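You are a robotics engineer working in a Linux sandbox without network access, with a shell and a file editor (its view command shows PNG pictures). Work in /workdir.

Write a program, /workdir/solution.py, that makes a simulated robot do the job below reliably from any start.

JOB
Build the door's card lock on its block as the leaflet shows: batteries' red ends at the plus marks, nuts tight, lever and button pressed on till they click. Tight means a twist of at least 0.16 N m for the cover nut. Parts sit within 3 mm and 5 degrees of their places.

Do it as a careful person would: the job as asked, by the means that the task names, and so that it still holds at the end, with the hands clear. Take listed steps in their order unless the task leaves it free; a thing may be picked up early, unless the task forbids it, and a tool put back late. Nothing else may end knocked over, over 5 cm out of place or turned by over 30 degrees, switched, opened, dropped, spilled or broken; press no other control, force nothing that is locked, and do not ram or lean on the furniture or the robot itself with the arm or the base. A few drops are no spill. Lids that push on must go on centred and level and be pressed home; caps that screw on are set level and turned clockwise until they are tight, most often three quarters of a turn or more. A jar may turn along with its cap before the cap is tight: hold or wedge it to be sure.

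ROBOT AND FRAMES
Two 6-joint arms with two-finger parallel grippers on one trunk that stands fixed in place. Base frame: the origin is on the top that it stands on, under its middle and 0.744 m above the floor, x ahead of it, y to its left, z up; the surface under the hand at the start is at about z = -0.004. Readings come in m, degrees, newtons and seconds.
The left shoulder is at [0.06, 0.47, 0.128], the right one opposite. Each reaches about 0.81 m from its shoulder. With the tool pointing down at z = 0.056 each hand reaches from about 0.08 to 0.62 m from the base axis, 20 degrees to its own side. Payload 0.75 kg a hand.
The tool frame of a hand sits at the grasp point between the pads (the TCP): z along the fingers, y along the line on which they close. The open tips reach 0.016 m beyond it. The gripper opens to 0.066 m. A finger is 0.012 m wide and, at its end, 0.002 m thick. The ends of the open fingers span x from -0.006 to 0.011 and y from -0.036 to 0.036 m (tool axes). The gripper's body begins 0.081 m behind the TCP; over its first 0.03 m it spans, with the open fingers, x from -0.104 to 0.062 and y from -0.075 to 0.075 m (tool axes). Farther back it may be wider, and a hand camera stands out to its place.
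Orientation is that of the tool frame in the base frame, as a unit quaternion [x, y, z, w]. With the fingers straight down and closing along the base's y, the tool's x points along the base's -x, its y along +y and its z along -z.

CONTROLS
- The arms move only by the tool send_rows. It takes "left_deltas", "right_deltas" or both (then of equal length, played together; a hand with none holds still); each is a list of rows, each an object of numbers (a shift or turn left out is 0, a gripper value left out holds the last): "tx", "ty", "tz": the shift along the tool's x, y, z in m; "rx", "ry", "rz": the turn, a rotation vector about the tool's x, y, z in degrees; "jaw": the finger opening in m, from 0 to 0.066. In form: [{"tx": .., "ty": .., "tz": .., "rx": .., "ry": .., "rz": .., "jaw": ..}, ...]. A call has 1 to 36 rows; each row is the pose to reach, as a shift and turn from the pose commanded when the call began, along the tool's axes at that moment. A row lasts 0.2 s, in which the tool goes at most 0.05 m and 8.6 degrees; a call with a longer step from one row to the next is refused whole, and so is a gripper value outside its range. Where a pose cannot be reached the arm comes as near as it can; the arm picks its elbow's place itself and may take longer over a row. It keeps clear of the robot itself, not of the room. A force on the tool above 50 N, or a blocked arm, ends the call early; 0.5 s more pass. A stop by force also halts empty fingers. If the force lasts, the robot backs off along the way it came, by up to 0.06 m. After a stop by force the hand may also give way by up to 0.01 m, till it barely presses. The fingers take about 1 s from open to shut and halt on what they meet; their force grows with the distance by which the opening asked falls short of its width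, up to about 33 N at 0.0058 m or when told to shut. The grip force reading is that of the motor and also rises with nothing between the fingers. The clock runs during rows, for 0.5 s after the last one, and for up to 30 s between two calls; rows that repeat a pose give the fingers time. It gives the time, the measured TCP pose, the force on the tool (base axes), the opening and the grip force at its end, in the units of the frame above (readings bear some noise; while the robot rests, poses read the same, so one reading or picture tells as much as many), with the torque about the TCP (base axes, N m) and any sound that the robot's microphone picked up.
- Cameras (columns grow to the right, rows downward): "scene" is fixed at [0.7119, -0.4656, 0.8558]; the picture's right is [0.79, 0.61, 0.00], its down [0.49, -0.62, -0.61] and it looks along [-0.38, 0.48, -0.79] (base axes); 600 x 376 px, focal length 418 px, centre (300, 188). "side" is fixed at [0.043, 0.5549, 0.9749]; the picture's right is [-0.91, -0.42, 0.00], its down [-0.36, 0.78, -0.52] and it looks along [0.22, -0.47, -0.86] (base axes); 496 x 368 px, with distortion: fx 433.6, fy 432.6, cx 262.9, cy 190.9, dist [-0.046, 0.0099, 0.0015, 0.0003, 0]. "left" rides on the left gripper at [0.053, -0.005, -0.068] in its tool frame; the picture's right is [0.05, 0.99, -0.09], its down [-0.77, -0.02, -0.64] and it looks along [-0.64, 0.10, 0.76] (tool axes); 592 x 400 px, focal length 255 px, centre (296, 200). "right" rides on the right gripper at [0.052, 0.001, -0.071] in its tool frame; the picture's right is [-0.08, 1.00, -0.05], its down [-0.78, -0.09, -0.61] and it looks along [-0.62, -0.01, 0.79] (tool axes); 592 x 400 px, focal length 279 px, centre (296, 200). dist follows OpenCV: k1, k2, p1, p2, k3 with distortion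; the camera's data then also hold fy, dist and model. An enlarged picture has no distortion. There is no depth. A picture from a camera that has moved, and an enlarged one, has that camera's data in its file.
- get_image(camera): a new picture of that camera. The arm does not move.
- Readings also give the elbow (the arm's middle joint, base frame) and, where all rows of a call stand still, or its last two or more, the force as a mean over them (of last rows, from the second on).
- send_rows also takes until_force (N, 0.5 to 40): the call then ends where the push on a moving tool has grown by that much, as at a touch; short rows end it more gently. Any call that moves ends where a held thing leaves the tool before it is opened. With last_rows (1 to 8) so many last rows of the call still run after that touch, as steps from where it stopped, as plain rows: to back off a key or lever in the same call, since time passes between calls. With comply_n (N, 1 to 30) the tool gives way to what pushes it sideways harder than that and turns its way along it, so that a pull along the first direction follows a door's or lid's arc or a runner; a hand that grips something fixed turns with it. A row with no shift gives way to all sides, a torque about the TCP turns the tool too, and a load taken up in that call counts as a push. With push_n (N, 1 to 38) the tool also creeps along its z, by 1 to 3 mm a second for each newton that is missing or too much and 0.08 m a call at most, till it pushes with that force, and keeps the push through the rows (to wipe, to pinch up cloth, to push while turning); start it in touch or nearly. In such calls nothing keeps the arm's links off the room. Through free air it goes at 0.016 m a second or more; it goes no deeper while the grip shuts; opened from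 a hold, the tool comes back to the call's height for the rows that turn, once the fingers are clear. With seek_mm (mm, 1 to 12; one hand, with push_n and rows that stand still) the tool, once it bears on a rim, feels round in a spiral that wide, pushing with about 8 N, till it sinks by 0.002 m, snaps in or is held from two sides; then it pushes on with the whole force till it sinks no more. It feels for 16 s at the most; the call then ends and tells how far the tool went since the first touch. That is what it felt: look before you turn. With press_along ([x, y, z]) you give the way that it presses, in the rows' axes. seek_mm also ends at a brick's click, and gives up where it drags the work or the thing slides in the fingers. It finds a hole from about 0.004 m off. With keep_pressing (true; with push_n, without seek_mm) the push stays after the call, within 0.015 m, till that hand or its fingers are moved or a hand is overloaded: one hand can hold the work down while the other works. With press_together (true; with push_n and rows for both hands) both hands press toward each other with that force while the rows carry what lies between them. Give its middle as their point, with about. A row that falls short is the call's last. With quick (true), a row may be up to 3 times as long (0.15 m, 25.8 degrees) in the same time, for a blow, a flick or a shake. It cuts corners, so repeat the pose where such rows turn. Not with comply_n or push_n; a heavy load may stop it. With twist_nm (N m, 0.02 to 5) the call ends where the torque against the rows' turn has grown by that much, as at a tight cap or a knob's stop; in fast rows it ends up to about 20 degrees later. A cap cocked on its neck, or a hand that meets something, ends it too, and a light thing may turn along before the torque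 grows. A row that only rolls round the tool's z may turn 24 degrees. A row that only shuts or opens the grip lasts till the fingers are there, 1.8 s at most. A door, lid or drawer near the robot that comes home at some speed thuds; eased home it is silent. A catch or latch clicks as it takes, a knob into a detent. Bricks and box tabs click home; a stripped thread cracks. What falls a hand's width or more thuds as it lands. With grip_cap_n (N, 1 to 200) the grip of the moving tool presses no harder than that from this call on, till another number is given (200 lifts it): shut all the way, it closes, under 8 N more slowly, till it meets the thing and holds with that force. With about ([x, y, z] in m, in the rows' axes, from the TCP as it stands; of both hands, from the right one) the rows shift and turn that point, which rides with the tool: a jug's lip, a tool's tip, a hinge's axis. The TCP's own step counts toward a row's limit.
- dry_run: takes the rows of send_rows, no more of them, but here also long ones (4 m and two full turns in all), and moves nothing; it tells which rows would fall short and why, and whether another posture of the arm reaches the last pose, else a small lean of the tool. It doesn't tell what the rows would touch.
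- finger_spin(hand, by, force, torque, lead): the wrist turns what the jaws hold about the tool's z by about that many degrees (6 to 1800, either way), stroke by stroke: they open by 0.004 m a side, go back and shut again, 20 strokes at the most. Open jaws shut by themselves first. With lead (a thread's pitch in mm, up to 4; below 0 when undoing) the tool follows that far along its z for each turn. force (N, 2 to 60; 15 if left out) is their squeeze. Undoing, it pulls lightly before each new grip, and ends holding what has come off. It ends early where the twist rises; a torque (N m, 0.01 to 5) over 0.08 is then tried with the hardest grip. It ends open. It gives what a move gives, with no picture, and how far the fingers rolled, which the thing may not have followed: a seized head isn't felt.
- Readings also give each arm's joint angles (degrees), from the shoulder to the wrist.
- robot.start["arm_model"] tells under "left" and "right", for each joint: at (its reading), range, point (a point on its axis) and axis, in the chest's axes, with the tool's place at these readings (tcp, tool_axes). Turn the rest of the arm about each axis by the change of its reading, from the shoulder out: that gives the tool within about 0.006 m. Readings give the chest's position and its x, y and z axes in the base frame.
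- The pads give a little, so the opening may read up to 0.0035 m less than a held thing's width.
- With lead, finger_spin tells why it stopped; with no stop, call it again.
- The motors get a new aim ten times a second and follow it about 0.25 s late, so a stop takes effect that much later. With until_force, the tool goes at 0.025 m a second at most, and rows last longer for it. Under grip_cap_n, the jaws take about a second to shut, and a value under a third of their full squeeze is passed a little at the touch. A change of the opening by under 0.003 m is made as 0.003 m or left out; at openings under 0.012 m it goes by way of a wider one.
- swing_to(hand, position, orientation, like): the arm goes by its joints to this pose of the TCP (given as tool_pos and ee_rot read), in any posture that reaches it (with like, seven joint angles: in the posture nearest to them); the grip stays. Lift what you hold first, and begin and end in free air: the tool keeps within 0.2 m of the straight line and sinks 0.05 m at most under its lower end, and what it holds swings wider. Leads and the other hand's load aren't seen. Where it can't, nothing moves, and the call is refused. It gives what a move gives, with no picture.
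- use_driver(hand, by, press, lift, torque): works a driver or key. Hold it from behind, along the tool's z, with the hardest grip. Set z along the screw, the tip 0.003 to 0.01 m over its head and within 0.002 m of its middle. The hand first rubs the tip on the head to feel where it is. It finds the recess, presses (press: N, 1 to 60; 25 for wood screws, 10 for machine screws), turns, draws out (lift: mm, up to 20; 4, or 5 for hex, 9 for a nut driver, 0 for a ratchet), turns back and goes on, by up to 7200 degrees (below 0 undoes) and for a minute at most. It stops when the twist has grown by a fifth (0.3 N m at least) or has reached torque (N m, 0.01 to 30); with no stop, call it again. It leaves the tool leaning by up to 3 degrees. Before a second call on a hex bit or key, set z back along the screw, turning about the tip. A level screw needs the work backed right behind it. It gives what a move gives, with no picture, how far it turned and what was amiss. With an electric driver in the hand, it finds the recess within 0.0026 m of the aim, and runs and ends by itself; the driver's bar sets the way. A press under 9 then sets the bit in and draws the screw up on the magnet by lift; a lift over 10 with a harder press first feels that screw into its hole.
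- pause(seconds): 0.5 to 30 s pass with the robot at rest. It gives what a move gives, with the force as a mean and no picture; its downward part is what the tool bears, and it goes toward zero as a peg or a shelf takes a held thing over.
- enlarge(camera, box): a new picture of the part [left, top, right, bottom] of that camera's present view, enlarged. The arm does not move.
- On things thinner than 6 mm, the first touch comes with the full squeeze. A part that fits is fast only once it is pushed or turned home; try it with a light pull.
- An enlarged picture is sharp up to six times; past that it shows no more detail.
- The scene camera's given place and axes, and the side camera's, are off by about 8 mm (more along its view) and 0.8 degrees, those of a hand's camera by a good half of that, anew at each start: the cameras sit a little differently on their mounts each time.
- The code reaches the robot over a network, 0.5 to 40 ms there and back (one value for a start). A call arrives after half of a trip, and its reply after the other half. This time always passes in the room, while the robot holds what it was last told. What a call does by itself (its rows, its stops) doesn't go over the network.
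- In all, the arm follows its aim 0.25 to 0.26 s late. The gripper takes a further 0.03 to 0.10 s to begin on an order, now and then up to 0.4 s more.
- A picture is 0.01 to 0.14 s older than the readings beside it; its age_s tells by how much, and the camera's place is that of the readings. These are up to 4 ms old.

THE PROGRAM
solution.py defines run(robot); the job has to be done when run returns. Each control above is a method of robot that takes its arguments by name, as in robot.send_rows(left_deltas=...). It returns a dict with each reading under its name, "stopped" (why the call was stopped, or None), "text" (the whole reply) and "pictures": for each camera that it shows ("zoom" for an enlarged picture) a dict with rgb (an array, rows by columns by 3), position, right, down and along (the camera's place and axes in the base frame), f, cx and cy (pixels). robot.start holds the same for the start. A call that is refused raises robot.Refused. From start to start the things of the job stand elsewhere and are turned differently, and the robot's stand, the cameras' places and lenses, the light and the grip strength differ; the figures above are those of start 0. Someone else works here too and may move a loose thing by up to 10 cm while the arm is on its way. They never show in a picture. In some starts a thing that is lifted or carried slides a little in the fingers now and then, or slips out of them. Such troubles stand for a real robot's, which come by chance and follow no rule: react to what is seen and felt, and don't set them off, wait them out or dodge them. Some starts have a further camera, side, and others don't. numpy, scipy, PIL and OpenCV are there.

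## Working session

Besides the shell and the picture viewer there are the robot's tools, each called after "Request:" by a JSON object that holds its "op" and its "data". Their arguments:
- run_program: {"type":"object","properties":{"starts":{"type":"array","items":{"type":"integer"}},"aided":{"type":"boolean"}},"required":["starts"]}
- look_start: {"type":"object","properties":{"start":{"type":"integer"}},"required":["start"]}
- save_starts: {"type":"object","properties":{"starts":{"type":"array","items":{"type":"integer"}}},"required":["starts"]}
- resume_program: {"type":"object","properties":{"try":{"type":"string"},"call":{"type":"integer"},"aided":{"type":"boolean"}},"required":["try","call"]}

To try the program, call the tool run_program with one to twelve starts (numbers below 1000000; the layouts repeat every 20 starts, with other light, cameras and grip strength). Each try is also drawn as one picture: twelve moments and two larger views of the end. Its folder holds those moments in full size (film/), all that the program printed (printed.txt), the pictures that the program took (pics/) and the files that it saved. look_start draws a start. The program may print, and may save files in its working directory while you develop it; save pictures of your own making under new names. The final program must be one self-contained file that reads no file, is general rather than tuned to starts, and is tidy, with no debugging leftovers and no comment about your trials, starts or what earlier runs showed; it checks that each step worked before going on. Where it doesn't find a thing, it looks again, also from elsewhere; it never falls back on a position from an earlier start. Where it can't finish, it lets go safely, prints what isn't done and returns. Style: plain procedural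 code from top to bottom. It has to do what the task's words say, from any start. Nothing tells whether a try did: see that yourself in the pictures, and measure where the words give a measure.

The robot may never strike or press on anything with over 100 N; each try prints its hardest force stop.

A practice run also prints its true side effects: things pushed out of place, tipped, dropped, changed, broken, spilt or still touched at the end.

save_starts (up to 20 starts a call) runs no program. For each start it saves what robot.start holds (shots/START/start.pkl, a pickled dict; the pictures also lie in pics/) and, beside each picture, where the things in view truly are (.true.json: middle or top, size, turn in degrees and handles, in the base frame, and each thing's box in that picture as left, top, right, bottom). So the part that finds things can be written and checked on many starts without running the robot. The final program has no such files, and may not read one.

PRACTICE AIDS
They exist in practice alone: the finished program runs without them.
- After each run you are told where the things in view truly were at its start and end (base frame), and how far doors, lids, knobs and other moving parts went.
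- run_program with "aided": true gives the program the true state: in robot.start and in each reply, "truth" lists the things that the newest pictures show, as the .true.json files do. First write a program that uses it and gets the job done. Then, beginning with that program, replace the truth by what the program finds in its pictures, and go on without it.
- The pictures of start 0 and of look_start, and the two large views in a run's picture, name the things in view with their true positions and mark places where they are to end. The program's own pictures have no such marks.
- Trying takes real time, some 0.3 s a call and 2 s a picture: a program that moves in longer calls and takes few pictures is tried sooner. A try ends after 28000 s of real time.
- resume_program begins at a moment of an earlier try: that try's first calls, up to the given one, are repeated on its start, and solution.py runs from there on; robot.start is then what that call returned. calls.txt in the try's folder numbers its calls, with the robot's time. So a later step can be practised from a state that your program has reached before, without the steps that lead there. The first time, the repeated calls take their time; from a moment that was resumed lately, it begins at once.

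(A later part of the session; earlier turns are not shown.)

```bash
cd /workdir && cat src/a_geom.py src/b_shape.py src/c_fit.py
```

```text
"""Builds the card lock on its block, step by step as the leaflet shows."""
import functools
import re

import cv2
import numpy as np
from scipy.optimize import least_squares
from scipy.spatial.transform import Rotation

MM = 0.001
EX, EY, EZ = np.eye(3)


# ---------------------------------------------------------------- geometry

def unit(v):
    return v / np.maximum(np.linalg.norm(v, axis=-1, keepdims=True), 1e-12)


def turn(axis, degrees):
    """The pose that turns by so many degrees about an axis through the origin."""
    T = np.eye(4)
    T[:3, :3] = cv2.Rodrigues(unit(np.asarray(axis, float)) * np.radians(degrees))[0]
    return T


def shift(x, y=None, z=None):
    T = np.eye(4)
    T[:3, 3] = x if y is None else (x, y, z)
    return T


def frame(rotation, position):
    T = np.eye(4)
    T[:3, :3], T[:3, 3] = rotation, position
    return T


def inverse(T):
    return frame(T[:3, :3].T, -T[:3, :3].T @ T[:3, 3])


def carry(T, points):
    return np.asarray(points) @ T[:3, :3].T + T[:3, 3]


def nudge(T, step):
    """T shifted by step[:3] and turned about its own origin by step[3:] (radians), both in the outer frame."""
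    return frame(cv2.Rodrigues(np.asarray(step[3:], float))[0] @ T[:3, :3], T[:3, 3] + step[:3])


def gap(A, B):
    """The step that nudges pose A to pose B."""
    return np.r_[B[:3, 3] - A[:3, 3], Rotation.from_matrix(B[:3, :3] @ A[:3, :3].T).as_rotvec()]


def angle(a, b):
    return np.degrees(np.arccos(np.clip(unit(a) @ unit(b), -1, 1)))


def heading(v):
    return np.degrees(np.arctan2(v[1], v[0]))


def wrap(degrees, period=360):
    return (degrees + period / 2) % period - period / 2


def lean(a, b):
    """The smallest turn that takes direction a to direction b."""
    axis = np.cross(a, b)
    return turn(axis if np.linalg.norm(axis) > 1e-9 else np.cross(a, [0.6, 0.8, 0.01]), angle(a, b))


# ---------------------------------------------------------------- shapes
# A shape is a list of pieces.  A piece has edge samples, each a row of: point, direction, the normals of the two
# faces that meet there, radius of rounding.  A solid piece also has the planes that bound it.  Sizes in mm.

def edge_rows(points, along, normal_a, normal_b, radius):
    rows = np.zeros((len(points), 13))
    rows[:, 0:3], rows[:, 3:6], rows[:, 6:9], rows[:, 9:12] = np.asarray(points) * MM, along, normal_a, normal_b
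    rows[:, 12] = radius * MM
    return rows


def line(a, b, normal_a, normal_b, radius=0.0):
    a, b = np.asarray(a, float), np.asarray(b, float)
    length = np.linalg.norm(b - a)
    n = int(np.clip(3.2 * np.sqrt(np.round(length)), 2, 60))
    points = a + np.outer((np.arange(n) + 0.7) / (n + 0.4), b - a)
    return edge_rows(points, unit(b - a), normal_a, normal_b, radius)


def rim(corners, z, face=EZ, radius=0.0, flat=False):
    """The edges round a face, corners given anticlockwise; flat for a print or a hole on the face."""
    rows = []
    for a, b in zip(corners, np.roll(corners, -1, 0)):
        out = unit(np.array([b[1] - a[1], a[0] - b[0], 0.0]))
        rows.append(line((*a, z), (*b, z), face, face if flat else out, radius))
    return np.vstack(rows)


def ring(x, y, size, z, face=EZ, radius=0.0, flat=False):
    n = int(10 * np.sqrt(np.round(size + 2 * radius)))
    a = np.arange(n) * 2 * np.pi / n
    out = np.c_[np.cos(a), np.sin(a), 0 * a]
    return edge_rows(out * size / 2 + (x, y, z), np.cross(EZ, out), face, face if flat else out, radius)


def rectangle(x, y, length, width):
    return np.array([[1, -1], [1, 1], [-1, 1], [-1, -1]]) * (length / 2, width / 2) + (x, y)


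def prism_planes(normals, reach, z0, z1):
    sides = np.c_[normals, np.zeros(len(normals)), np.asarray(reach) * MM]
    return np.vstack([sides, [0, 0, 1, z1 * MM], [0, 0, -1, -z0 * MM]])


def box(x, y, length, width, z0, z1, radius=0.0, rims='top bottom sides'):
    corners = rectangle(x, y, length - 2 * radius, width - 2 * radius)
    sides = np.array([-EY, EX, EY, -EX, -EY])
    rows = [np.zeros((0, 13))]
    if 'top' in rims:
        rows.append(rim(corners, z1 - radius, EZ, radius))
    if 'bottom' in rims:
        rows.append(rim(corners, z0 + radius, -EZ, radius))
    if 'sides' in rims:
        rows += [line((*c, z0 + radius), (*c, z1 - radius), sides[i], sides[i + 1], radius) for i, c in enumerate(corners)]
    reach = sides[:4, :2] @ (x, y) + np.array([width, length, width, length]) / 2
    return {'edges': np.vstack(rows), 'planes': prism_planes(sides[:4, :2], reach, z0, z1), 'slack': 0.3 + 0.6 * radius}


def disc(x, y, size, z0, z1, radius=0.0, rims='top bottom'):
    rows = [line((x, y, z0 + radius), (x, y, z1 - radius), 0, 0, side * size / 2) for side in (1, -1)]
    if 'top' in rims:
        rows.append(ring(x, y, size - 2 * radius, z1 - radius, EZ, radius))
    if 'bottom' in rims:
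        rows.append(ring(x, y, size - 2 * radius, z0 + radius, -EZ, radius))
    a = np.arange(12) * np.pi / 6
    sides = np.c_[np.cos(a), np.sin(a)]
    return {'edges': np.vstack(rows), 'planes': prism_planes(sides, sides @ (x, y) + size * 0.483, z0, z1),
            'slack': 0.2 + 0.6 * radius}


def toothed(size, root, teeth, tip_share, foot_share, z):
    """The top edge of a wheel with flat-topped teeth, one of them on the x axis."""
    a = (np.arange(teeth)[:, None] + np.array([-foot_share, -tip_share, tip_share, foot_share]) / 2) * 2 * np.pi / teeth
    corners = (np.stack([np.cos(a), np.sin(a)], -1) * np.array([root, size, size, root])[:, None] / 2).reshape(-1, 2)
    ends = np.roll(corners, -1, 0)
    along = unit(np.c_[ends - corners, np.zeros(len(ends))])
    return mark(edge_rows(np.c_[(corners + ends) / 2, np.full(len(ends), z)], along, EZ, EZ, 0))


def wedge(foot, head, edges=range(12)):
    """The solid between two rings of four corners each.  Edges 0-3 join the rings, 4-7 lie round the foot, 8-11 the head."""
    corners = np.array([*foot, *head], float)
    faces = [(i, (i + 1) % 4, (i + 1) % 4 + 4, i + 4) for i in range(4)] + [(0, 1, 2, 3), (4, 5, 6, 7)]
    middles = np.array([corners[list(face)].mean(0) for face in faces])
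    normals = unit(np.array([np.cross(corners[c] - corners[a], corners[d] - corners[b]) for a, b, c, d in faces]))
    normals *= np.sign(((middles - corners.mean(0)) * normals).sum(1))[:, None]
    joins = [(i, i + 4, i, (i - 1) % 4) for i in range(4)] + [(i + k, (i + 1) % 4 + k, i, 4 + k // 4) for k in (0, 4) for i in range(4)]
    rows = [line(corners[a], corners[b], normals[c], normals[d]) for a, b, c, d in (joins[i] for i in edges)]
    return {'edges': np.vstack([np.zeros((0, 13)), *rows]), 'planes': np.c_[normals, (middles * normals).sum(1) * MM], 'slack': 0.6}


def mark(edges):
    return {'edges': edges}


def round_hole(x, y, size, z, face=EZ):
    return mark(ring(x, y, size, z, face, flat=True))


def band(size, z):
    """A line drawn round a cylinder."""
    rows = ring(0, 0, size, z)
    rows[:, 6:9] = rows[:, 9:12]
    return mark(rows)


def patch(x, y, length, width, z, face=EZ):
    return mark(rim(rectangle(x, y, length, width), z, face, flat=True))


def moved(piece, T):
    edges = piece['edges'].copy()
    edges[:, :12] = (edges[:, :12].reshape(-1, 3) @ T[:3, :3].T).reshape(-1, 12)
    edges[:, :3] += T[:3, 3]
    piece = dict(piece, edges=edges)
    if 'planes' in piece:
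        normals = piece['planes'][:, :3] @ T[:3, :3].T
        piece['planes'] = np.c_[normals, piece['planes'][:, 3] + normals @ T[:3, 3]]
    return piece


def shape(*pieces):
    solids = [p for p in pieces if 'planes' in p]
    planes = np.tile([0, 0, 0, 1.0], (len(solids), max([len(p['planes']) for p in solids], default=1), 1))
    for i, p in enumerate(solids):
        planes[i, :len(p['planes'])] = p['planes']
    edges = np.vstack([p['edges'] for p in pieces])
    points = edges[:, :3] + edges[:, 12:] * unit(edges[:, 6:9] + edges[:, 9:12])
    middle = (points.min(0) + points.max(0)) / 2
    return {'pieces': pieces, 'edges': edges, 'points': points, 'planes': planes, 'middle': middle,
            'slack': np.array([p['slack'] * MM for p in solids]), 'radius': np.linalg.norm(points - middle, axis=1).max()}


def joined(placed):
    """One shape of several, each given with its pose."""
    return shape(*[moved(piece, pose) for body, pose in placed for piece in body['pieces']])


def outside(points, body):
    """Roughly how far each point lies outside the body."""
    return (body['planes'][..., :3] @ points.T - body['planes'][..., 3:]).max(1).min(0)


def clearance(body, pose, obstacles, enough=0.03):
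    """Roughly the least distance from a body to obstacles (shape, pose), up to enough."""
    for other, place in obstacles:
        T = inverse(place) @ pose
        if np.linalg.norm(carry(T, body['middle']) - other['middle']) < body['radius'] + other['radius'] + enough:
            enough = min(enough, outside(carry(T, body['points']), other).min(), outside(carry(inverse(T), other['points']), body).min())
    return enough


def hidden(points, eye, body, margin=0.0):
    """Which points the body hides from the eye, all in the body's frame."""
    normals, reach = body['planes'][..., :3], body['planes'][..., 3] - body['slack'][:, None] + margin
    at_eye = (normals @ eye - reach)[..., None]
    at_point = normals @ points.T - reach[..., None]
    cross = at_eye / (at_eye - at_point + 1e-15)
    enter = np.where(at_eye > 0, np.where(at_point > 0, 2, cross), 0).max(1)
    leave = np.where((at_eye <= 0) & (at_point > 0), cross, 1).min(1)
    return (enter < leave).any(0)


def outline(body, eye):
    """The body's edges as seen from the eye: points, directions and which samples show."""
    rows = body['edges']
    points, along, normal_a, normal_b, radius = rows[:, 0:3], rows[:, 3:6], rows[:, 6:9], rows[:, 9:12], rows[:, 12]
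    sight = eye - points
    sight -= along * (sight * along).sum(1, keepdims=True)
    far = np.maximum(np.linalg.norm(sight, axis=1), 1e-6)
    sight /= far[:, None]
    facing_a, facing_b = (normal_a * sight).sum(1), (normal_b * sight).sum(1)
    out = np.cross(along, sight)
    out *= np.where((out * (normal_a + normal_b)).sum(1) < 0, -1, 1)[:, None]
    rod = ~normal_a.any(1)
    shows = np.where(radius == 0, np.maximum(facing_a, facing_b) > 0.03, rod | (facing_a * facing_b < 0))
    shows &= far > 1.2 * np.abs(radius)
    graze = np.clip(radius / far, -1, 1)
    points = points + radius[:, None] * (out * np.sqrt(1 - graze ** 2)[:, None] + sight * graze[:, None])
    shows[shows] = ~hidden(points[shows], eye, body)
    return points, along, shows


# ---------------------------------------------------------------- fitting shapes to pictures

def prepare(picture):
    """A picture made ready for edge work, its tones in proportion to the light."""
    tones = (picture['rgb'].astype(np.float32) / 255) ** 2
    return {'rgb': picture['rgb'], 'tones': cv2.GaussianBlur(tones, (0, 0), 0.8), 'f': picture['f'],
            'centre': np.array([picture['cx'] - 0.5, picture['cy'] - 0.5])}


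def project(picture, points):
    return picture['centre'] + picture['f'] * points[..., :2] / np.maximum(points[..., 2:], 1e-4)


def sample(image, where):
    where = where.astype(np.float32)
    return cv2.remap(image, where[..., 0], where[..., 1], cv2.INTER_LINEAR, borderMode=cv2.BORDER_REPLICATE)


def seen_edges(body, pose, screens=()):
    """Edge samples that neither the body nor a screen (shape, pose, margin) hides; poses in the camera's frame."""
    points, along, shows = outline(body, inverse(pose)[:3, 3])
    for other, place, margin in screens:
        back = inverse(place)
        shows[shows] = ~hidden(carry(back @ pose, points[shows]), back[:3, 3], other, margin)
    return points[shows], along[shows], np.flatnonzero(shows)


def in_picture(picture, points, along, border=3):
    """Pixel places and pixel normals of edge samples (camera frame), and which of them lie in the picture."""
    at = project(picture, points)
    way = along[:, :2] - points[:, :2] * along[:, 2:] / np.maximum(points[:, 2:], 1e-4)
    size = np.array(picture['tones'].shape[1::-1])
    inside = (points[:, 2] > 0.01) & (at > border).all(1) & (at < size - 1 - border).all(1)
    return at, unit(way[:, ::-1] * (1, -1)), inside & (np.linalg.norm(way, axis=1) > 0.15)


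def find_steps(picture, at, normal, reach):
    """For each sample the three clearest steps in tone along its normal: their offsets (pixels) and clearness (0..1)."""
    offsets = np.arange(-reach - 2, reach + 3)
    comb = at[:, None] + offsets[None, :, None] * normal[:, None]
    side = (normal[:, ::-1] * (1.5, -1.5))[:, None]
    left, middle, right = (sample(picture['tones'], comb + k * side) for k in (-1, 0, 1))
    tones = (left + middle + right) / 3
    slope = np.linalg.norm(tones[:, 2:] - tones[:, :-2], axis=2)
    skew = np.linalg.norm(right - left, axis=2)[:, 2:-2] / 1.5
    before, peak, after = slope[:, :-2], slope[:, 1:-1], slope[:, 2:]
    faint = 0.02 * (tones[:, 2:-2].mean(2) + 0.0016) ** 1.5
    clear = peak ** 2 / (peak ** 2 + faint + 6 * skew ** 2) * ((peak >= before) & (peak > after))
    exact = offsets[2:-2] + (after - before) / np.maximum(4 * peak - 2 * before - 2 * after, 1e-6)
    best = np.argsort(-clear * (1 - 0.3 * np.abs(offsets[2:-2]) / reach), 1)[:, :3]
    return np.take_along_axis(exact, best, 1), np.take_along_axis(clear, best, 1)


def match_edges(pictures, body, pose, screens, reach):
    """Pairs each seen edge sample with planes through the eye on which it may lie.  reach is in metres."""
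    points, along, index = seen_edges(body, pose, screens)
    placed, along = carry(pose, points), along @ pose[:3, :3].T
    free, found = np.ones(len(points), bool), []
    for picture in sorted(pictures, key=lambda p: -p['f']):
        at, normal, use = in_picture(picture, placed, along)
        use &= free
        free &= ~use
        if use.any():
            pixel = placed[use, 2] / picture['f']
            offset, clear = find_steps(picture, at[use], normal[use], int(np.clip(reach / np.median(pixel), 3, 40)))
            level = (((at[use] - picture['centre']) * normal[use]).sum(1)[:, None] + offset) / picture['f']
            found.append((points[use], normal[use], level, clear, pixel, index[use]))
    return [np.concatenate(column) for column in zip(*found)] if found else None


def misfit(matches, pose, width):
    """Each sample's distance from its likeliest step (m), its weight, and how the distance changes with the pose."""
    points, normal, level, clear, pixel, _ = matches
    placed = carry(pose, points)
    distance = (normal * placed[:, :2]).sum(1)[:, None] - level * placed[:, 2:]
    width = np.maximum(width, 0.9 * pixel)[:, None]
    weight = clear / (1 + (distance / width) ** 2) ** 2
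    rows, best = np.arange(len(points)), weight.argmax(1)
    slope = np.c_[normal, -level[rows, best]]
    return distance[rows, best], weight[rows, best], np.c_[slope, np.cross(placed - pose[:3, 3], slope)]


def stiffness(across, along, twist, tilt, axis=EZ, pivot=np.zeros(3)):
    """How firmly a pose is expected: within so many mm across and along an axis, and degrees about it and away from it.

    The pivot, given from the pose's origin, is the point that the shifts refer to."""
    part = np.outer(axis, axis)
    K, lever = np.zeros((6, 6)), np.eye(6)
    K[:3, :3] = part / (along * MM) ** 2 + (np.eye(3) - part) / (across * MM) ** 2
    K[3:, 3:] = part / np.radians(twist) ** 2 + (np.eye(3) - part) / np.radians(tilt) ** 2
    lever[:3, 3:] = np.cross(np.eye(3), pivot).T
    return lever.T @ K @ lever


def fit(pictures, body, pose, screens=(), reach=3 * MM, prior=None, expected=None):
    """Draws a pose (camera frame) onto the edges in pictures from one viewpoint.

    Gives the pose, the share of its edges that were found, and how firmly they fix it."""
    prior = stiffness(20, 20, 20, 20) if prior is None else prior
    expected = pose if expected is None else expected
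    weight, firmness = np.zeros(1), np.zeros((6, 6))
    for width in np.geomspace(reach / 2, 0.15 * MM, 4):
        matches = match_edges(pictures, body, pose, screens, 2.2 * width)
        if matches is None or len(matches[0]) < 12:
            return pose, 0.0, np.zeros((6, 6))
        noise = np.maximum(2.5 * matches[4], 1.5 * width)
        for _ in range(5):
            distance, weight, slope = misfit(matches, pose, width)
            pull = slope.T * (weight / noise ** 2)
            firmness = pull @ slope
            pose = nudge(pose, np.linalg.solve(firmness + prior, prior @ gap(pose, expected) - pull @ distance))
    return pose, misfit(matches, pose, 0.35 * MM)[1].mean(), firmness


def flatten(picture, ground, half, cell):
    """The picture's tones on a square of the ground plane (its pose in the camera's frame), and where there are any."""
    n = int(half / cell)
    from_cells = np.c_[ground[:3, :2] * cell, carry(ground, (-n * cell, -n * cell, 0))]
    warp = np.array([[picture['f'], 0, picture['centre'][0]], [0, picture['f'], picture['centre'][1]], [0, 0, 1]]) @ from_cells
    blur = 0.4 * cell * picture['f'] / max(ground[2, 3], 0.03)
    tones = cv2.GaussianBlur(picture['tones'], (0, 0), blur) if blur > 0.6 else picture['tones']
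    flags, size = cv2.INTER_LINEAR | cv2.WARP_INVERSE_MAP, (2 * n + 1, 2 * n + 1)
    covered = cv2.warpPerspective(np.ones(tones.shape[:2], np.float32), warp, size, flags=flags)
    return cv2.warpPerspective(tones, warp, size, flags=flags, borderMode=cv2.BORDER_REPLICATE), covered > 0.99


def grain(tones, covered):
    """The direction of the edges at each place, as a vector at twice their angle and up to 1 long."""
    tones = np.sqrt(np.sqrt(tones + 0.0004))
    gx, gy = cv2.Sobel(tones, -1, 1, 0, scale=0.25), cv2.Sobel(tones, -1, 0, 1, scale=0.25)
    moments = np.dstack([(gx * gx - gy * gy).sum(2), 2 * (gx * gy).sum(2), (gx * gx + gy * gy).sum(2)])
    moments = cv2.GaussianBlur(moments, (0, 0), 0.6)
    return cv2.GaussianBlur(moments[..., :2] / (moments[..., 2:] + 0.05 ** 2) * covered[..., None], (0, 0), 0.7)


def cast(points, along, ground, cell):
    """Edge samples (camera frame) thrown onto the ground plane: their cells and their grain."""
    back = inverse(ground)
    eye, ends = back[:3, 3], carry(back, np.stack([points, points + along * 1e-4]))
    ends = (eye + (ends - eye) * (eye[2] / np.maximum(eye[2] - ends[..., 2:], 1e-3)))[..., :2] / cell
    way = unit(ends[1] - ends[0])
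    return np.round(ends[0]).astype(int), np.c_[way[:, 1] ** 2 - way[:, 0] ** 2, -2 * way[:, 0] * way[:, 1]]


def match_grain(field, cells, pattern, n):
    """How well the pattern at these cells fits the field, for every shift of up to n cells from its middle."""
    middle = len(field) // 2
    keep = (np.abs(cells) <= middle - n).all(1)
    if keep.sum() < 8:
        return np.zeros((2 * n + 1, 2 * n + 1), np.float32)
    cells, low, high = cells[keep], cells[keep].min(0), cells[keep].max(0)
    stamp = np.zeros((*(high - low + 1)[::-1], 2), np.float32)
    np.add.at(stamp, tuple((cells - low).T[::-1]), pattern[keep] / len(cells))
    window = field[middle - n + low[1]:middle + n + high[1] + 1, middle - n + low[0]:middle + n + high[0] + 1]
    return cv2.matchTemplate(window, stamp, cv2.TM_CCORR)


def search(picture, body, poses, ground, radius, cell, screens=(), keep=4):
    """The best few of these poses (camera frame), each slid by up to radius along the ground plane."""
    stamps = []
    for pose in poses:
        points, along, _ = seen_edges(body, pose, screens)
        points, along = carry(pose, points), along @ pose[:3, :3].T
        use = in_picture(picture, points, along, -0.5 * radius * picture['f'] / max(pose[2, 3], 0.05))[2]
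        if use.sum() >= 8:
            stamps.append((pose, *cast(points[use], along[use], ground, cell)))
    if not stamps:
        return []
    n = int(radius / cell)
    half = min(max(np.abs(cells).max() for _, cells, _ in stamps) + n + 2, 450) * cell
    field, peaks = grain(*flatten(picture, ground, half, cell)), []
    for pose, cells, pattern in stamps:
        score = match_grain(field, cells, pattern, n)
        rows, columns = np.nonzero(score >= cv2.dilate(score, np.ones((5, 5), np.uint8)))
        for i in np.argsort(-score[rows, columns])[:keep]:
            slide = ground[:3, :2] @ (columns[i] - n, rows[i] - n) * cell
            peaks.append((score[rows[i], columns[i]], shift(slide) @ pose))
    return sorted(peaks, key=lambda peak: -peak[0])[:keep]
```

```bash
cd /workdir && cat src/d_parts.py src/e_arm.py
```

```text
# ---------------------------------------------------------------- the lock's parts and the work board
# The block's frame has its origin on the middle of the steel plate, x towards the battery end and the label at -y.
# Each part's frame sits at its foot and is turned as the part is in the finished lock.

BOARD_TOP, TABLE_TOP, COVER_TOP = -46, -57, 29
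NUT_PITCH = 0.8 * MM
TWIST_LEAST, TWIST_AIM = 0.16, 0.205  # N m: what counts as tight, and that with a margin
SPINDLE_X, BOLT_X, STUD_X, HOLDER_X, SLOT_PITCH, SPINDLE_DEPTH = -55, -102, 136, 87, 17.8, 20


def pin(x, y, size, height, tip, foot=0):
    return [disc(x, y, size, foot, height - 2, rims='' if foot else 'bottom'), round_hole(x, y, tip, height)]


BLOCK = shape(
    box(0, 0, 340, 110, BOARD_TOP, -2, 1.5, 'top sides'), box(0, 0, 292.1, 55.1, -2, 0, 0, 'top'),
    patch(SPINDLE_X, 0, 8.7, 8.7, 0), *pin(BOLT_X, 0, 5.9, 38, 3.6),
    *[p for x in (-STUD_X, STUD_X) for p in [disc(x, 0, 8.9, 0, 26), *pin(x, 0, 4.9, 39, 3, 26)]],
    *[p for x, y in ((-12, 14), (-12, -14), (24, 18), (24, -18), (53.5, 0), (120.5, 0)) for p in pin(x, y, 3.9, 9, 1.6)])
BOARD = shape(box(0, -61, 780, 327, TABLE_TOP, BOARD_TOP))
TABLE = shape(box(0, 0, 3000, 3000, TABLE_TOP - 40, TABLE_TOP, 0, 'bottom'))
FIXTURES = shape(
    box(-240, 48, 32, 32, BOARD_TOP, BOARD_TOP + 22), box(-315, -176, 12, 28, BOARD_TOP, BOARD_TOP + 22),
    *[box(x, y + side, 6, 3, BOARD_TOP, BOARD_TOP + 3) for x in (225, 263) for y in (-52, -1, 49) for side in (-7.5, 7.5)])
LEAFLET = shape(moved(box(0, 25, 426, 50, 0, 302), shift(0, 110 * MM, TABLE_TOP * MM) @ turn(EX, -30)))
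ROBOT_FEET = shape(disc(0, 0, 120, -20, 60), *[p for y in (470, -470) for p in (box(55, y, 215, 210, -20, 24), disc(60, y, 150, 0, 190))])


def holder_shape():
    pieces = [box(0, 0, 54.4, 54, 0, 3.7, 0, 'bottom')]
    for side in (1, -1):
        pieces += [box(side * 27.25, 0, 2.6, 54.1, 0, 15.4), box(0, side * 26.2, 52, 1.7, 0, 10.3, 0, 'top'),
                   box(0, side * 8.9, 52, 2.45, 0, 10.1, 0, 'top'), box(side * 33.2, 0, 9.2, 15.2, 0, 3.3, 0, 'top'),
                   round_hole(side * 33.5, 0, 6, 3.3)]
    for y, plus in ((SLOT_PITCH, 17.2), (0, -17.2), (-SLOT_PITCH, 17.2)):
        pieces += [patch(plus, y, 13.5, 11.2, 3.8), patch(-plus, y, 8.4, 2.2, 3.8)]
    return shape(*pieces)


def grip(width, low, height, yaws, x=0, y=0):
    """A way to hold a part: the fingers close at these yaws, bear on it at this height and reach down to low."""
    return {'width': width * MM, 'low': low * MM, 'at': np.array([x, y, height]) * MM, 'yaws': yaws}


ALONG, ACROSS, ROUND = (0, 180), (90, 270), tuple(np.arange(0, 360, 15))

# period: the turn about z that leaves a part as it was, 0 for any.  middle: its middle (mm).
PARTS = {
    'spindle': {
        'body': shape(box(0, 0, 7.7, 7.7, 0, 68, 0, 'sides bottom'), patch(0, 0, 7.3, 7.3, 68)),
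        'period': 90, 'middle': (0, 0, 34), 'tips': (90,), 'grips': [grip(8, 50, 58, ALONG + ACROSS)]},
    'cassette': {
        'body': shape(disc(0, 0, 43.8, 0, 11.2, rims='bottom'), round_hole(0, 0, 42.5, 12), patch(0, 0, 8.7, 8.7, 12)),
        'period': 90, 'middle': (0, 0, 6), 'overhangs': (16, 24, 32), 'weight': 0.8, 'grips': [grip(44, 2, 7, ROUND)]},
    'bush': {
        'body': shape(disc(0, 0, 24, 0, 13), round_hole(0, 0, 6.85, 13)),
        'period': 0, 'middle': (0, 0, 6.5), 'tips': (90,), 'overhangs': (30, 42), 'grips': [grip(24, 2.5, 8, ROUND)]},
    'wheel': {
        'body': shape(disc(0, 0, 31, 0, 12, rims=''), toothed(32.1, 28.15, 16, 0.26, 0.75, 12), patch(0, 0, 8.7, 8.7, 12)),
        'period': 90, 'middle': (0, 0, 6), 'overhangs': (23, 33), 'grips': [grip(31, 2, 7, tuple(np.arange(11.25, 360, 22.5)))]},
    'motor': {
        'body': shape(box(0, 0, 21.8, 39.8, 0, 5.8), box(0, 0, 21.8, 18.8, 5.9, 21, 3.85), round_hole(0, 14.05, 5.65, 5.8),
                      round_hole(0, -14.05, 5.65, 5.8)),
        'period': 180, 'middle': (0, 0, 10.5), 'overhangs': (18, 30), 'grips': [grip(19, 10, 14.5, ALONG), grip(22, 8, 13.5, ACROSS)]},
    'circuit': {
        'body': shape(box(0, 0, 35.6, 47.7, 0, 4), box(-2, 0, 18, 22, 4, 17, 1), box(13.5, 0, 6.8, 17.8, 4, 10.9),
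                      round_hole(0, 18, 5.9, 4), round_hole(0, -18, 5.9, 4),
                      *[patch(x, y, 4.1, 2.1, 4.9) for x in (-14, -8, 10) for y in (-20, -15, 15, 20)]),
        'period': 360, 'middle': (0, 0, 8.5), 'overhangs': (14, 23), 'grips': [grip(22, 7, 12, ALONG, -2)]},
    'holder': {
        'body': holder_shape(), 'period': 360, 'middle': (0, 0, 7.7), 'overhangs': (11, 18), 'grips': [grip(54, 2, 6.5, ALONG)]},
    'battery': {
        'body': shape(*[moved(p, shift(0, 0, 7 * MM) @ turn(EY, 90)) for p in (disc(0, 0, 14, -25, 23.9), band(14, 12))]),
        'period': 360, 'middle': (0, 0, 7), 'overhangs': (16,), 'grips': [grip(14, 3.5, 7, ALONG)], 'top': grip(0, 14, 14, ALONG)},
    'cover': {
        'body': shape(box(0, 0, 300.2, 63.1, 0, 30.8), box(29, 0, 82, 36, 30.5, 41.8, 3.1), round_hole(-STUD_X, 0, 6.4, 30.8),
                      round_hole(STUD_X, 0, 6.4, 30.8), round_hole(BOLT_X, 0, 8.8, 30.8), round_hole(SPINDLE_X, 0, 13.3, 30.8)),
        'period': 360, 'middle': (0, 0, 21), 'weight': 4.5, 'grips': [grip(36, 32.5, 36.5, ALONG, 4)]},
    'nut': {
        'body': shape(disc(0, 0, 19.8, 0, 14.2, rims='bottom'), toothed(20.1, 19.15, 24, 0.26, 0.8, 14.2), round_hole(0, 0, 17.85, 14.2),
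                      round_hole(0, 0, 5.6, 0, -EZ)),
        'period': 0, 'middle': (0, 0, 8.5), 'tips': (90, 126), 'overhangs': (36,), 'grips': [grip(20, 3, 8.5, ROUND)]},
    'lever': {
        'body': shape(disc(0, 0, 41.4, 0, 4), disc(0, 0, 23.8, 7.5, 22, rims='bottom'), box(0, -44.8, 20.2, 110.6, 21.8, 35.4, 3.1)),
        'period': 360, 'middle': (0, -39.5, 18), 'tips': (8, 16, 23), 'weight': 1.5, 'least': 0.25, 'grips': [grip(22, 23, 29, ACROSS, 0, -16)],
        'top': grip(0, 36, 36, ROUND, 0, -8)},
    'button': {
        'body': shape(disc(0, 0, 21.9, 0, 12, rims='bottom'), disc(0, 0, 25.8, 12.5, 22.7, 1.5), round_hole(0, 0, 6.6, 0, -EZ)),
        'period': 0, 'middle': (0, 0, 11.5), 'tips': (80,), 'overhangs': (32,), 'grips': [grip(26, 10, 17, ROUND)],
        'top': grip(0, 23, 23, ROUND)},
}


def finger_pieces(opening, sections, edges=range(12)):
    """Both fingers in the tool's frame, from their sections: x from and to, y from and to beyond the pad, z."""
    pieces = []
    for side in (1, -1):
        rings = [(np.array([[x1, y0, z], [x0, y0, z], [x0, y1, z], [x1, y1, z]]) + (0, opening / 2 / MM, 0)) * (1, side, 1)
                 for x0, x1, y0, y1, z in sections]
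        pieces += [wedge(a, b, edges) for a, b in zip(rings, rings[1:])]
    return pieces


FINGER = ((-1.2, 8.65, 0, 1.5, 16), (-14.4, 15.7, 3.7, 17.6, -20), (-21, 19, 7, 33, -42), (-24, 25, 8, 27, -62))


@functools.lru_cache(maxsize=None)
def hand_bulk(millimetres):
    """The fingers at this opening with their pads, the gripper's body, its camera and the wrist."""
    fingers = finger_pieces(millimetres * MM, ((-2.5, 9, 0, 2, 16), (-15, 17, 0, 19, -20), (-22, 22, 0, 34, -42), (-30, 30, 0, 40, -81)))
    return shape(*fingers, box(-21, 0, 174, 158, -150, -77), box(55, 0, 36, 50, -90, -58), disc(0, 0, 90, -250, -150))


def step(kind, x, y, z, entry, yaw=0, **more):
    """A step of the leaflet: where the part's foot ends up (mm), and how far above that it meets its pin or hole."""
    return {'kind': kind, 'seat': shift(x * MM, y * MM, z * MM) @ turn(EZ, yaw), 'entry': entry * MM, 'hover': (entry + 20) * MM, **more}


STEPS = [
    step('spindle', SPINDLE_X, 0, -SPINDLE_DEPTH, SPINDLE_DEPTH),
    step('cassette', SPINDLE_X, 0, 0, 68 - SPINDLE_DEPTH, on='spindle'),
    step('bush', BOLT_X, 0, 0, 38),
    step('wheel', SPINDLE_X, 0, 12, 56 - SPINDLE_DEPTH, on='spindle'),
    step('motor', -12, 0, 0, 9),
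    step('circuit', 24, 0, 0, 9),
    step('holder', HOLDER_X, 0, 0, 9),
    *[step('battery', HOLDER_X, side * SLOT_PITCH, 3, 9, 0 if side else 180, on='holder', short=4 * MM, bite=2.5 * MM) for side in (0, 1, -1)],
    step('cover', 0, 0, -2, 24, hover=72 * MM, first_view=2, then=13 * MM),
    *[step('nut', side * STUD_X, 0, COVER_TOP, 10, tilts=(0,), bite=2.5 * MM, roll=140) for side in (1, -1)],
    step('lever', SPINDLE_X, 0, COVER_TOP, 39 - SPINDLE_DEPTH, on='spindle', clicks=True),
    step('button', BOLT_X, 0, COVER_TOP, 9, clicks=True)]

# ---------------------------------------------------------------- the arms

UPPER_ARM, FOREARM, HAND_LENGTH, ELBOW_SET = np.hypot(0.06, 0.3), 0.3, 0.1997, np.degrees(np.arctan2(0.06, 0.3))
JOINT_LOW, JOINT_HIGH = np.array([-170, -100, 8, -170, 8, -171]), np.array([170, 67, 174, 170, 122, 171])
LEAST_REVERSAL = np.array([0.04, 0.15, 0.15, 0.12, 0.12, 0.2])
JOINT_STIFFNESS = np.array([3.4, 3.5, 3.5, 1.4, 2.0, 1.0])  # N m per degree
DOWN = turn(EY, 180)
OPEN = 0.066


class Trouble(Exception):
    """A step went wrong in a way that calls for a fresh look and another attempt."""


def spin(axis, degrees):
    c, s = np.cos(np.radians(degrees)), np.sin(np.radians(degrees))
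    return np.array([[c, -s, 0], [s, c, 0], [0, 0, 1]] if axis == 'z' else [[c, 0, s], [0, 1, 0], [-s, 0, c]])


def forward(arm, q):
    """The tool's pose that the robot reckons from six joint angles."""
    waist = spin('z', arm['sense'] * q[0])
    forearm = waist @ spin('y', q[1] + q[2])
    tool = forearm @ spin('z', arm['sense'] * q[3]) @ spin('y', q[4]) @ spin('z', arm['sense'] * q[5])
    upper = waist @ spin('y', q[1] + ELBOW_SET)
    return frame(tool, arm['shoulder'] + upper[:, 2] * UPPER_ARM + forearm[:, 2] * FOREARM + tool[:, 2] * HAND_LENGTH)


def backward(arm, T):
    """The joint angles for a reckoned pose, elbow up; beyond reach, those of the stretched arm."""
    wrist = T[:3, 3] - T[:3, 2] * HAND_LENGTH - arm['shoulder']
    far, waist = np.linalg.norm(wrist), heading(wrist)
    line_of_sight = np.degrees(np.arccos(wrist[2] / far))
    upper, lower = (np.degrees(np.arccos(np.clip((a * a + far * far - b * b) / (2 * a * far), -1, 1)))
                    for a, b in ((UPPER_ARM, FOREARM), (FOREARM, UPPER_ARM)))
    rest = (spin('z', waist) @ spin('y', line_of_sight + lower)).T @ T[:3, :3]
    return np.array([arm['sense'] * waist, line_of_sight - upper - ELBOW_SET, upper + lower + ELBOW_SET,
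                     arm['sense'] * heading(rest[:2, 2]), np.degrees(np.arccos(np.clip(rest[2, 2], -1, 1))),
                     arm['sense'] * heading((-rest[2, 0], rest[2, 1]))])


def tool_at(arm, q=None):
    """Where the tool truly is at these joint readings (by default the present ones)."""
    return arm['trim'] @ shift(arm['base']) @ forward(arm, (arm['q'] if q is None else q) + arm['offsets'])


def joints_for(arm, T):
    return backward(arm, shift(-arm['base']) @ inverse(arm['trim']) @ T) - arm['offsets']


def joint_room(q):
    """How many degrees the joints are from their limits; a nearly stretched elbow counts as one."""
    return min((q - JOINT_LOW).min(), (JOINT_HIGH - q).min(), q[2] - 32)


def give(arm, q, force):
    """By how many degrees each joint gives way to a downward force on the tool."""
    heights = np.array([forward(arm, q + 0.1 * step)[2, 3] for step in np.eye(6)])
    return -force * (heights - forward(arm, q)[2, 3]) / np.radians(0.1) / JOINT_STIFFNESS


def softness(arm, q):
    """By how many degrees each joint sags under the arm and its load, and by how many its friction holds it back."""
    forearm = np.sin(np.radians(q[1] + q[2]))
    tool = forward(arm, q * (0, 1, 1, 1, 1, 1))[0, 2]
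    elbow_load = FOREARM * forearm + 0.08 * tool
    shoulder_load = elbow_load + 1.3 * UPPER_ARM * np.sin(np.radians(q[1] + ELBOW_SET))
    sag = np.array([0, 2.1 * shoulder_load, 1.4 * elbow_load, 0, 0, 0]) + (give(arm, q, arm['load']) if arm['load'] else 0)
    return sag, np.array([0.12, 0.1 + 0.55 * abs(sag[1]), 0.42, 0.15, 0.25, 0.15])


def new_arm(robot, name):
    start, picture = robot.start, robot.start['pictures'][name]
    side = 1 if name == 'left' else -1
    arm = {'robot': robot, 'name': name, 'side': side, 'sense': -side, 'shoulder': np.array([0.06, 0.47 * side, 0.128]),
           'offsets': np.zeros(6), 'base': np.zeros(3), 'trim': np.eye(4), 'held': None, 'load': 0, 'clicked': False, 'jaw': start[name + '_opening'],
           'lens': {key: picture[key] for key in ('f', 'cx', 'cy')}, 'size': np.array(picture['rgb'].shape[1::-1]),
           'lag': np.zeros((6, 2)), 'doubt': np.tile(np.diag([0.3, 0.1]) ** 2, (6, 1, 1)), 'way': np.zeros(6)}
    read(arm, start)
    axes = Rotation.from_matrix(np.column_stack([picture['right'], picture['down'], picture['along']])).as_matrix()
    arm['mount'] = inverse(forward(arm, arm['q'])) @ frame(axes, picture['position'])
    lose_track(arm)
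    return arm


def read(arm, reply):
    name = arm['name']
    rough = forward(arm, np.delete(reply[name + '_joint angles'], 2))
    arm['q'] = backward(arm, frame(rough[:3, :3], reply[name + '_tool_pos']))
    arm['opening'], arm['force'], arm['torque'] = reply[name + '_opening'], np.array(reply[name + '_force']), reply[name + '_wrist_torque']
    for sound in re.findall('snap|click|pop', ' '.join(re.findall('heard:.*', reply['text']))):
        arm['clicked'] = sound != 'pop'
    return reply


def aim_for(arm, q, way):
    """The command that brings the joints to q when they come to it in these directions."""
    sag, friction = softness(arm, q)
    return q - sag - arm['lag'][:, 0] + way * (friction + arm['lag'][:, 1])


def lose_track(arm):
    """After the robot has changed its own command, reckons that command from the readings."""
    arm['command'] = aim_for(arm, arm['q'], arm['way'])
    arm['lost'] = True


def regain_track(arm):
    """In free air, gives the robot its command afresh, so that rows count from a known pose again."""
    arm['way'] = np.zeros(6)
    arm['command'] = aim_for(arm, arm['q'], arm['way'])
    pose = forward(arm, arm['command'])
    try:
        read(arm, arm['robot'].swing_to(hand=arm['name'], position=pose[:3, 3].tolist(), like=np.insert(arm['q'], 2, 0).tolist(),
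                                        orientation=Rotation.from_matrix(pose[:3, :3]).as_quat().tolist()))
        arm['lost'] = False
    except arm['robot'].Refused:
        arm['doubt'][:, 0, 0] += 0.3 ** 2


def learn_lag(arm, travel):
    """Updates each moved joint's sag and friction from where it came to rest (a small Kalman filter)."""
    surprise = aim_for(arm, arm['q'], arm['way']) - arm['command']
    for j in np.flatnonzero(travel > 0):
        doubt, seen = arm['doubt'][j], np.array([1, -arm['way'][j]])
        doubt += np.diag([0.03, 0.01]) ** 2 * (1 + min(np.linalg.norm(travel), 60) / 3)
        gain = doubt @ seen / (seen @ doubt @ seen + 0.06 ** 2)
        arm['lag'][j] += gain * surprise[j]
        doubt -= np.outer(gain, seen @ doubt)


def rows_between(start, poses):
    """Rows, as send_rows takes them, from a commanded pose to further ones."""
    steps = [gap(np.eye(4), inverse(start) @ T) for T in poses]
    return [dict(zip(('tx', 'ty', 'tz', 'rx', 'ry', 'rz'), map(float, np.r_[s[:3], np.degrees(s[3:])]))) for s in steps]


def send(arm, rows, **options):
    try:
        return read(arm, arm['robot'].send_rows(**{arm['name'] + '_deltas': rows}, **options))
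    except arm['robot'].Refused as refusal:
        raise Trouble(f'a move was refused ({refusal})')


def drive(arm, aims, **options):
    """Sends joint commands, a row each.  Gives the last reply."""
    for first in range(0, len(aims), 36):
        some = aims[first:first + 36]
        rows = rows_between(forward(arm, arm['command']), [forward(arm, aim) for aim in some])
        reply = send(arm, [dict(row, jaw=arm['jaw']) for row in rows], **options)
        arm['command'] = some[-1]
        if reply['stopped']:
            lose_track(arm)
            break
    return reply


def ramp(start, end, pace=0.7):
    return list(np.linspace(start, end, 2 + int(np.abs(end - start).max() / pace))[1:])


def follow(arm, path, free=True, **options):
    """Takes the joints through a list of readings, a row each, making up for their sag and friction.

    free says that nothing is touched on the way."""
    q, command, aims = arm['q'], arm['command'], []
    travel = np.abs(np.array(path) - q).max(0)
    stirred = travel > np.where((path[-1] - q) * arm['way'] < 0, LEAST_REVERSAL, 0.04)
    for goal in path:
        arm['way'] = np.where(stirred & (np.abs(goal - q) > 1e-3), np.sign(goal - q), arm['way'])
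        aims = aims or ramp(command, np.where(stirred, aim_for(arm, q, arm['way']), command))
        aims.append(np.where(stirred, aim_for(arm, goal, arm['way']), command))
        q = goal
    reply = drive(arm, aims + aims[-1:], **options)
    if free and not reply['stopped']:
        learn_lag(arm, travel * stirred)
    return reply


def press(arm, goal, force):
    """Aims for a pose, and so far beyond it with each joint that the tool bears straight down with about this force."""
    q = joints_for(arm, goal)
    beyond = give(arm, q, force)
    arm['way'] = np.sign(np.round(q + beyond - arm['q'], 1))
    aim = aim_for(arm, q, arm['way']) + beyond
    return drive(arm, ramp(arm['command'], aim, 0.5) + [aim] * 2)


def relax(arm):
    """Takes all push off the tool, leaving it where it is."""
    arm['way'] = np.zeros(6)
    return drive(arm, ramp(arm['command'], aim_for(arm, arm['q'], arm['way']), 1.0))


def eased(count):
    """Shares of a way, one for each row, that start and end gently."""
    steps = np.minimum(np.minimum(np.arange(count) + 1, 0.6 * np.arange(count, 0, -1)), 2)
    return np.cumsum(steps) / steps.sum()


def straight(arm, goal, pace=0.012):
    """Joint readings along the straight line to a pose, at about pace metres a row."""
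    start = tool_at(arm)
    step = gap(start, goal)
    count = int(max(np.linalg.norm(step[:3]) / pace, np.degrees(np.linalg.norm(step[3:])) / 4) * 1.2) + 2
    path = [joints_for(arm, nudge(start, step * share)) for share in eased(count)]
    if min(map(joint_room, path)) < min(joint_room(arm['q']), 0) - 3 or np.abs(np.diff([arm['q'], *path], axis=0)).max() > 25:
        raise Trouble('a pose is out of reach')
    return path


def sweep(arm, start, goal):
    """Joint readings evenly from one posture to another."""
    poses = [forward(arm, start + (goal - start) * share) for share in np.linspace(0, 1, 7)]
    steps = np.array([gap(a, b) for a, b in zip(poses, poses[1:])])
    rows = 6 * max(np.linalg.norm(steps[:, :3], axis=1).max() / 0.03, np.degrees(np.linalg.norm(steps[:, 3:], axis=1).max()) / 6.5)
    return [start + (goal - start) * share for share in eased(int(rows) + 3)]


def glide(arm, goal, pace=0.012, free=True):
    return follow(arm, straight(arm, goal, pace), free)


def settle(arm, goal, within, pace=0.008):
    """Glides to a pose through free air, and again while the tool is farther from it than within (m)."""
    for _ in range(4):
        if glide(arm, goal, pace)['stopped']:
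            raise Trouble('the hand met something')
        if np.linalg.norm(gap(tool_at(arm), goal)[:3] * (1, 1, 0.7)) < within:
            return


def set_jaw(arm, opening, force=200):
    arm['jaw'] = float(np.clip(opening, 0, OPEN))
    return send(arm, [{'jaw': arm['jaw']}] * 2, grip_cap_n=force)


def roll(arm, by):
    """Turns the wrist alone, clockwise as seen from behind."""
    reply = send(arm, [{'rz': float(a)} for a in ramp(0, by, 22)])
    arm['command'] = arm['command'] + (0, 0, 0, 0, 0, arm['sense'] * by)
    arm['way'][5] = arm['sense'] * np.sign(by)
    if reply['stopped']:
        lose_track(arm)


def twist_on(arm, count):
    """The twist against a clockwise roll (N m), as a mean of the last reading and so many more."""
    torques = [arm['torque']] + [send(arm, [{'rz': 0}])[arm['name'] + '_wrist_torque'] for _ in range(count)]
    return -np.mean(torques, axis=0) @ forward(arm, arm['q'])[:3, 2]
```

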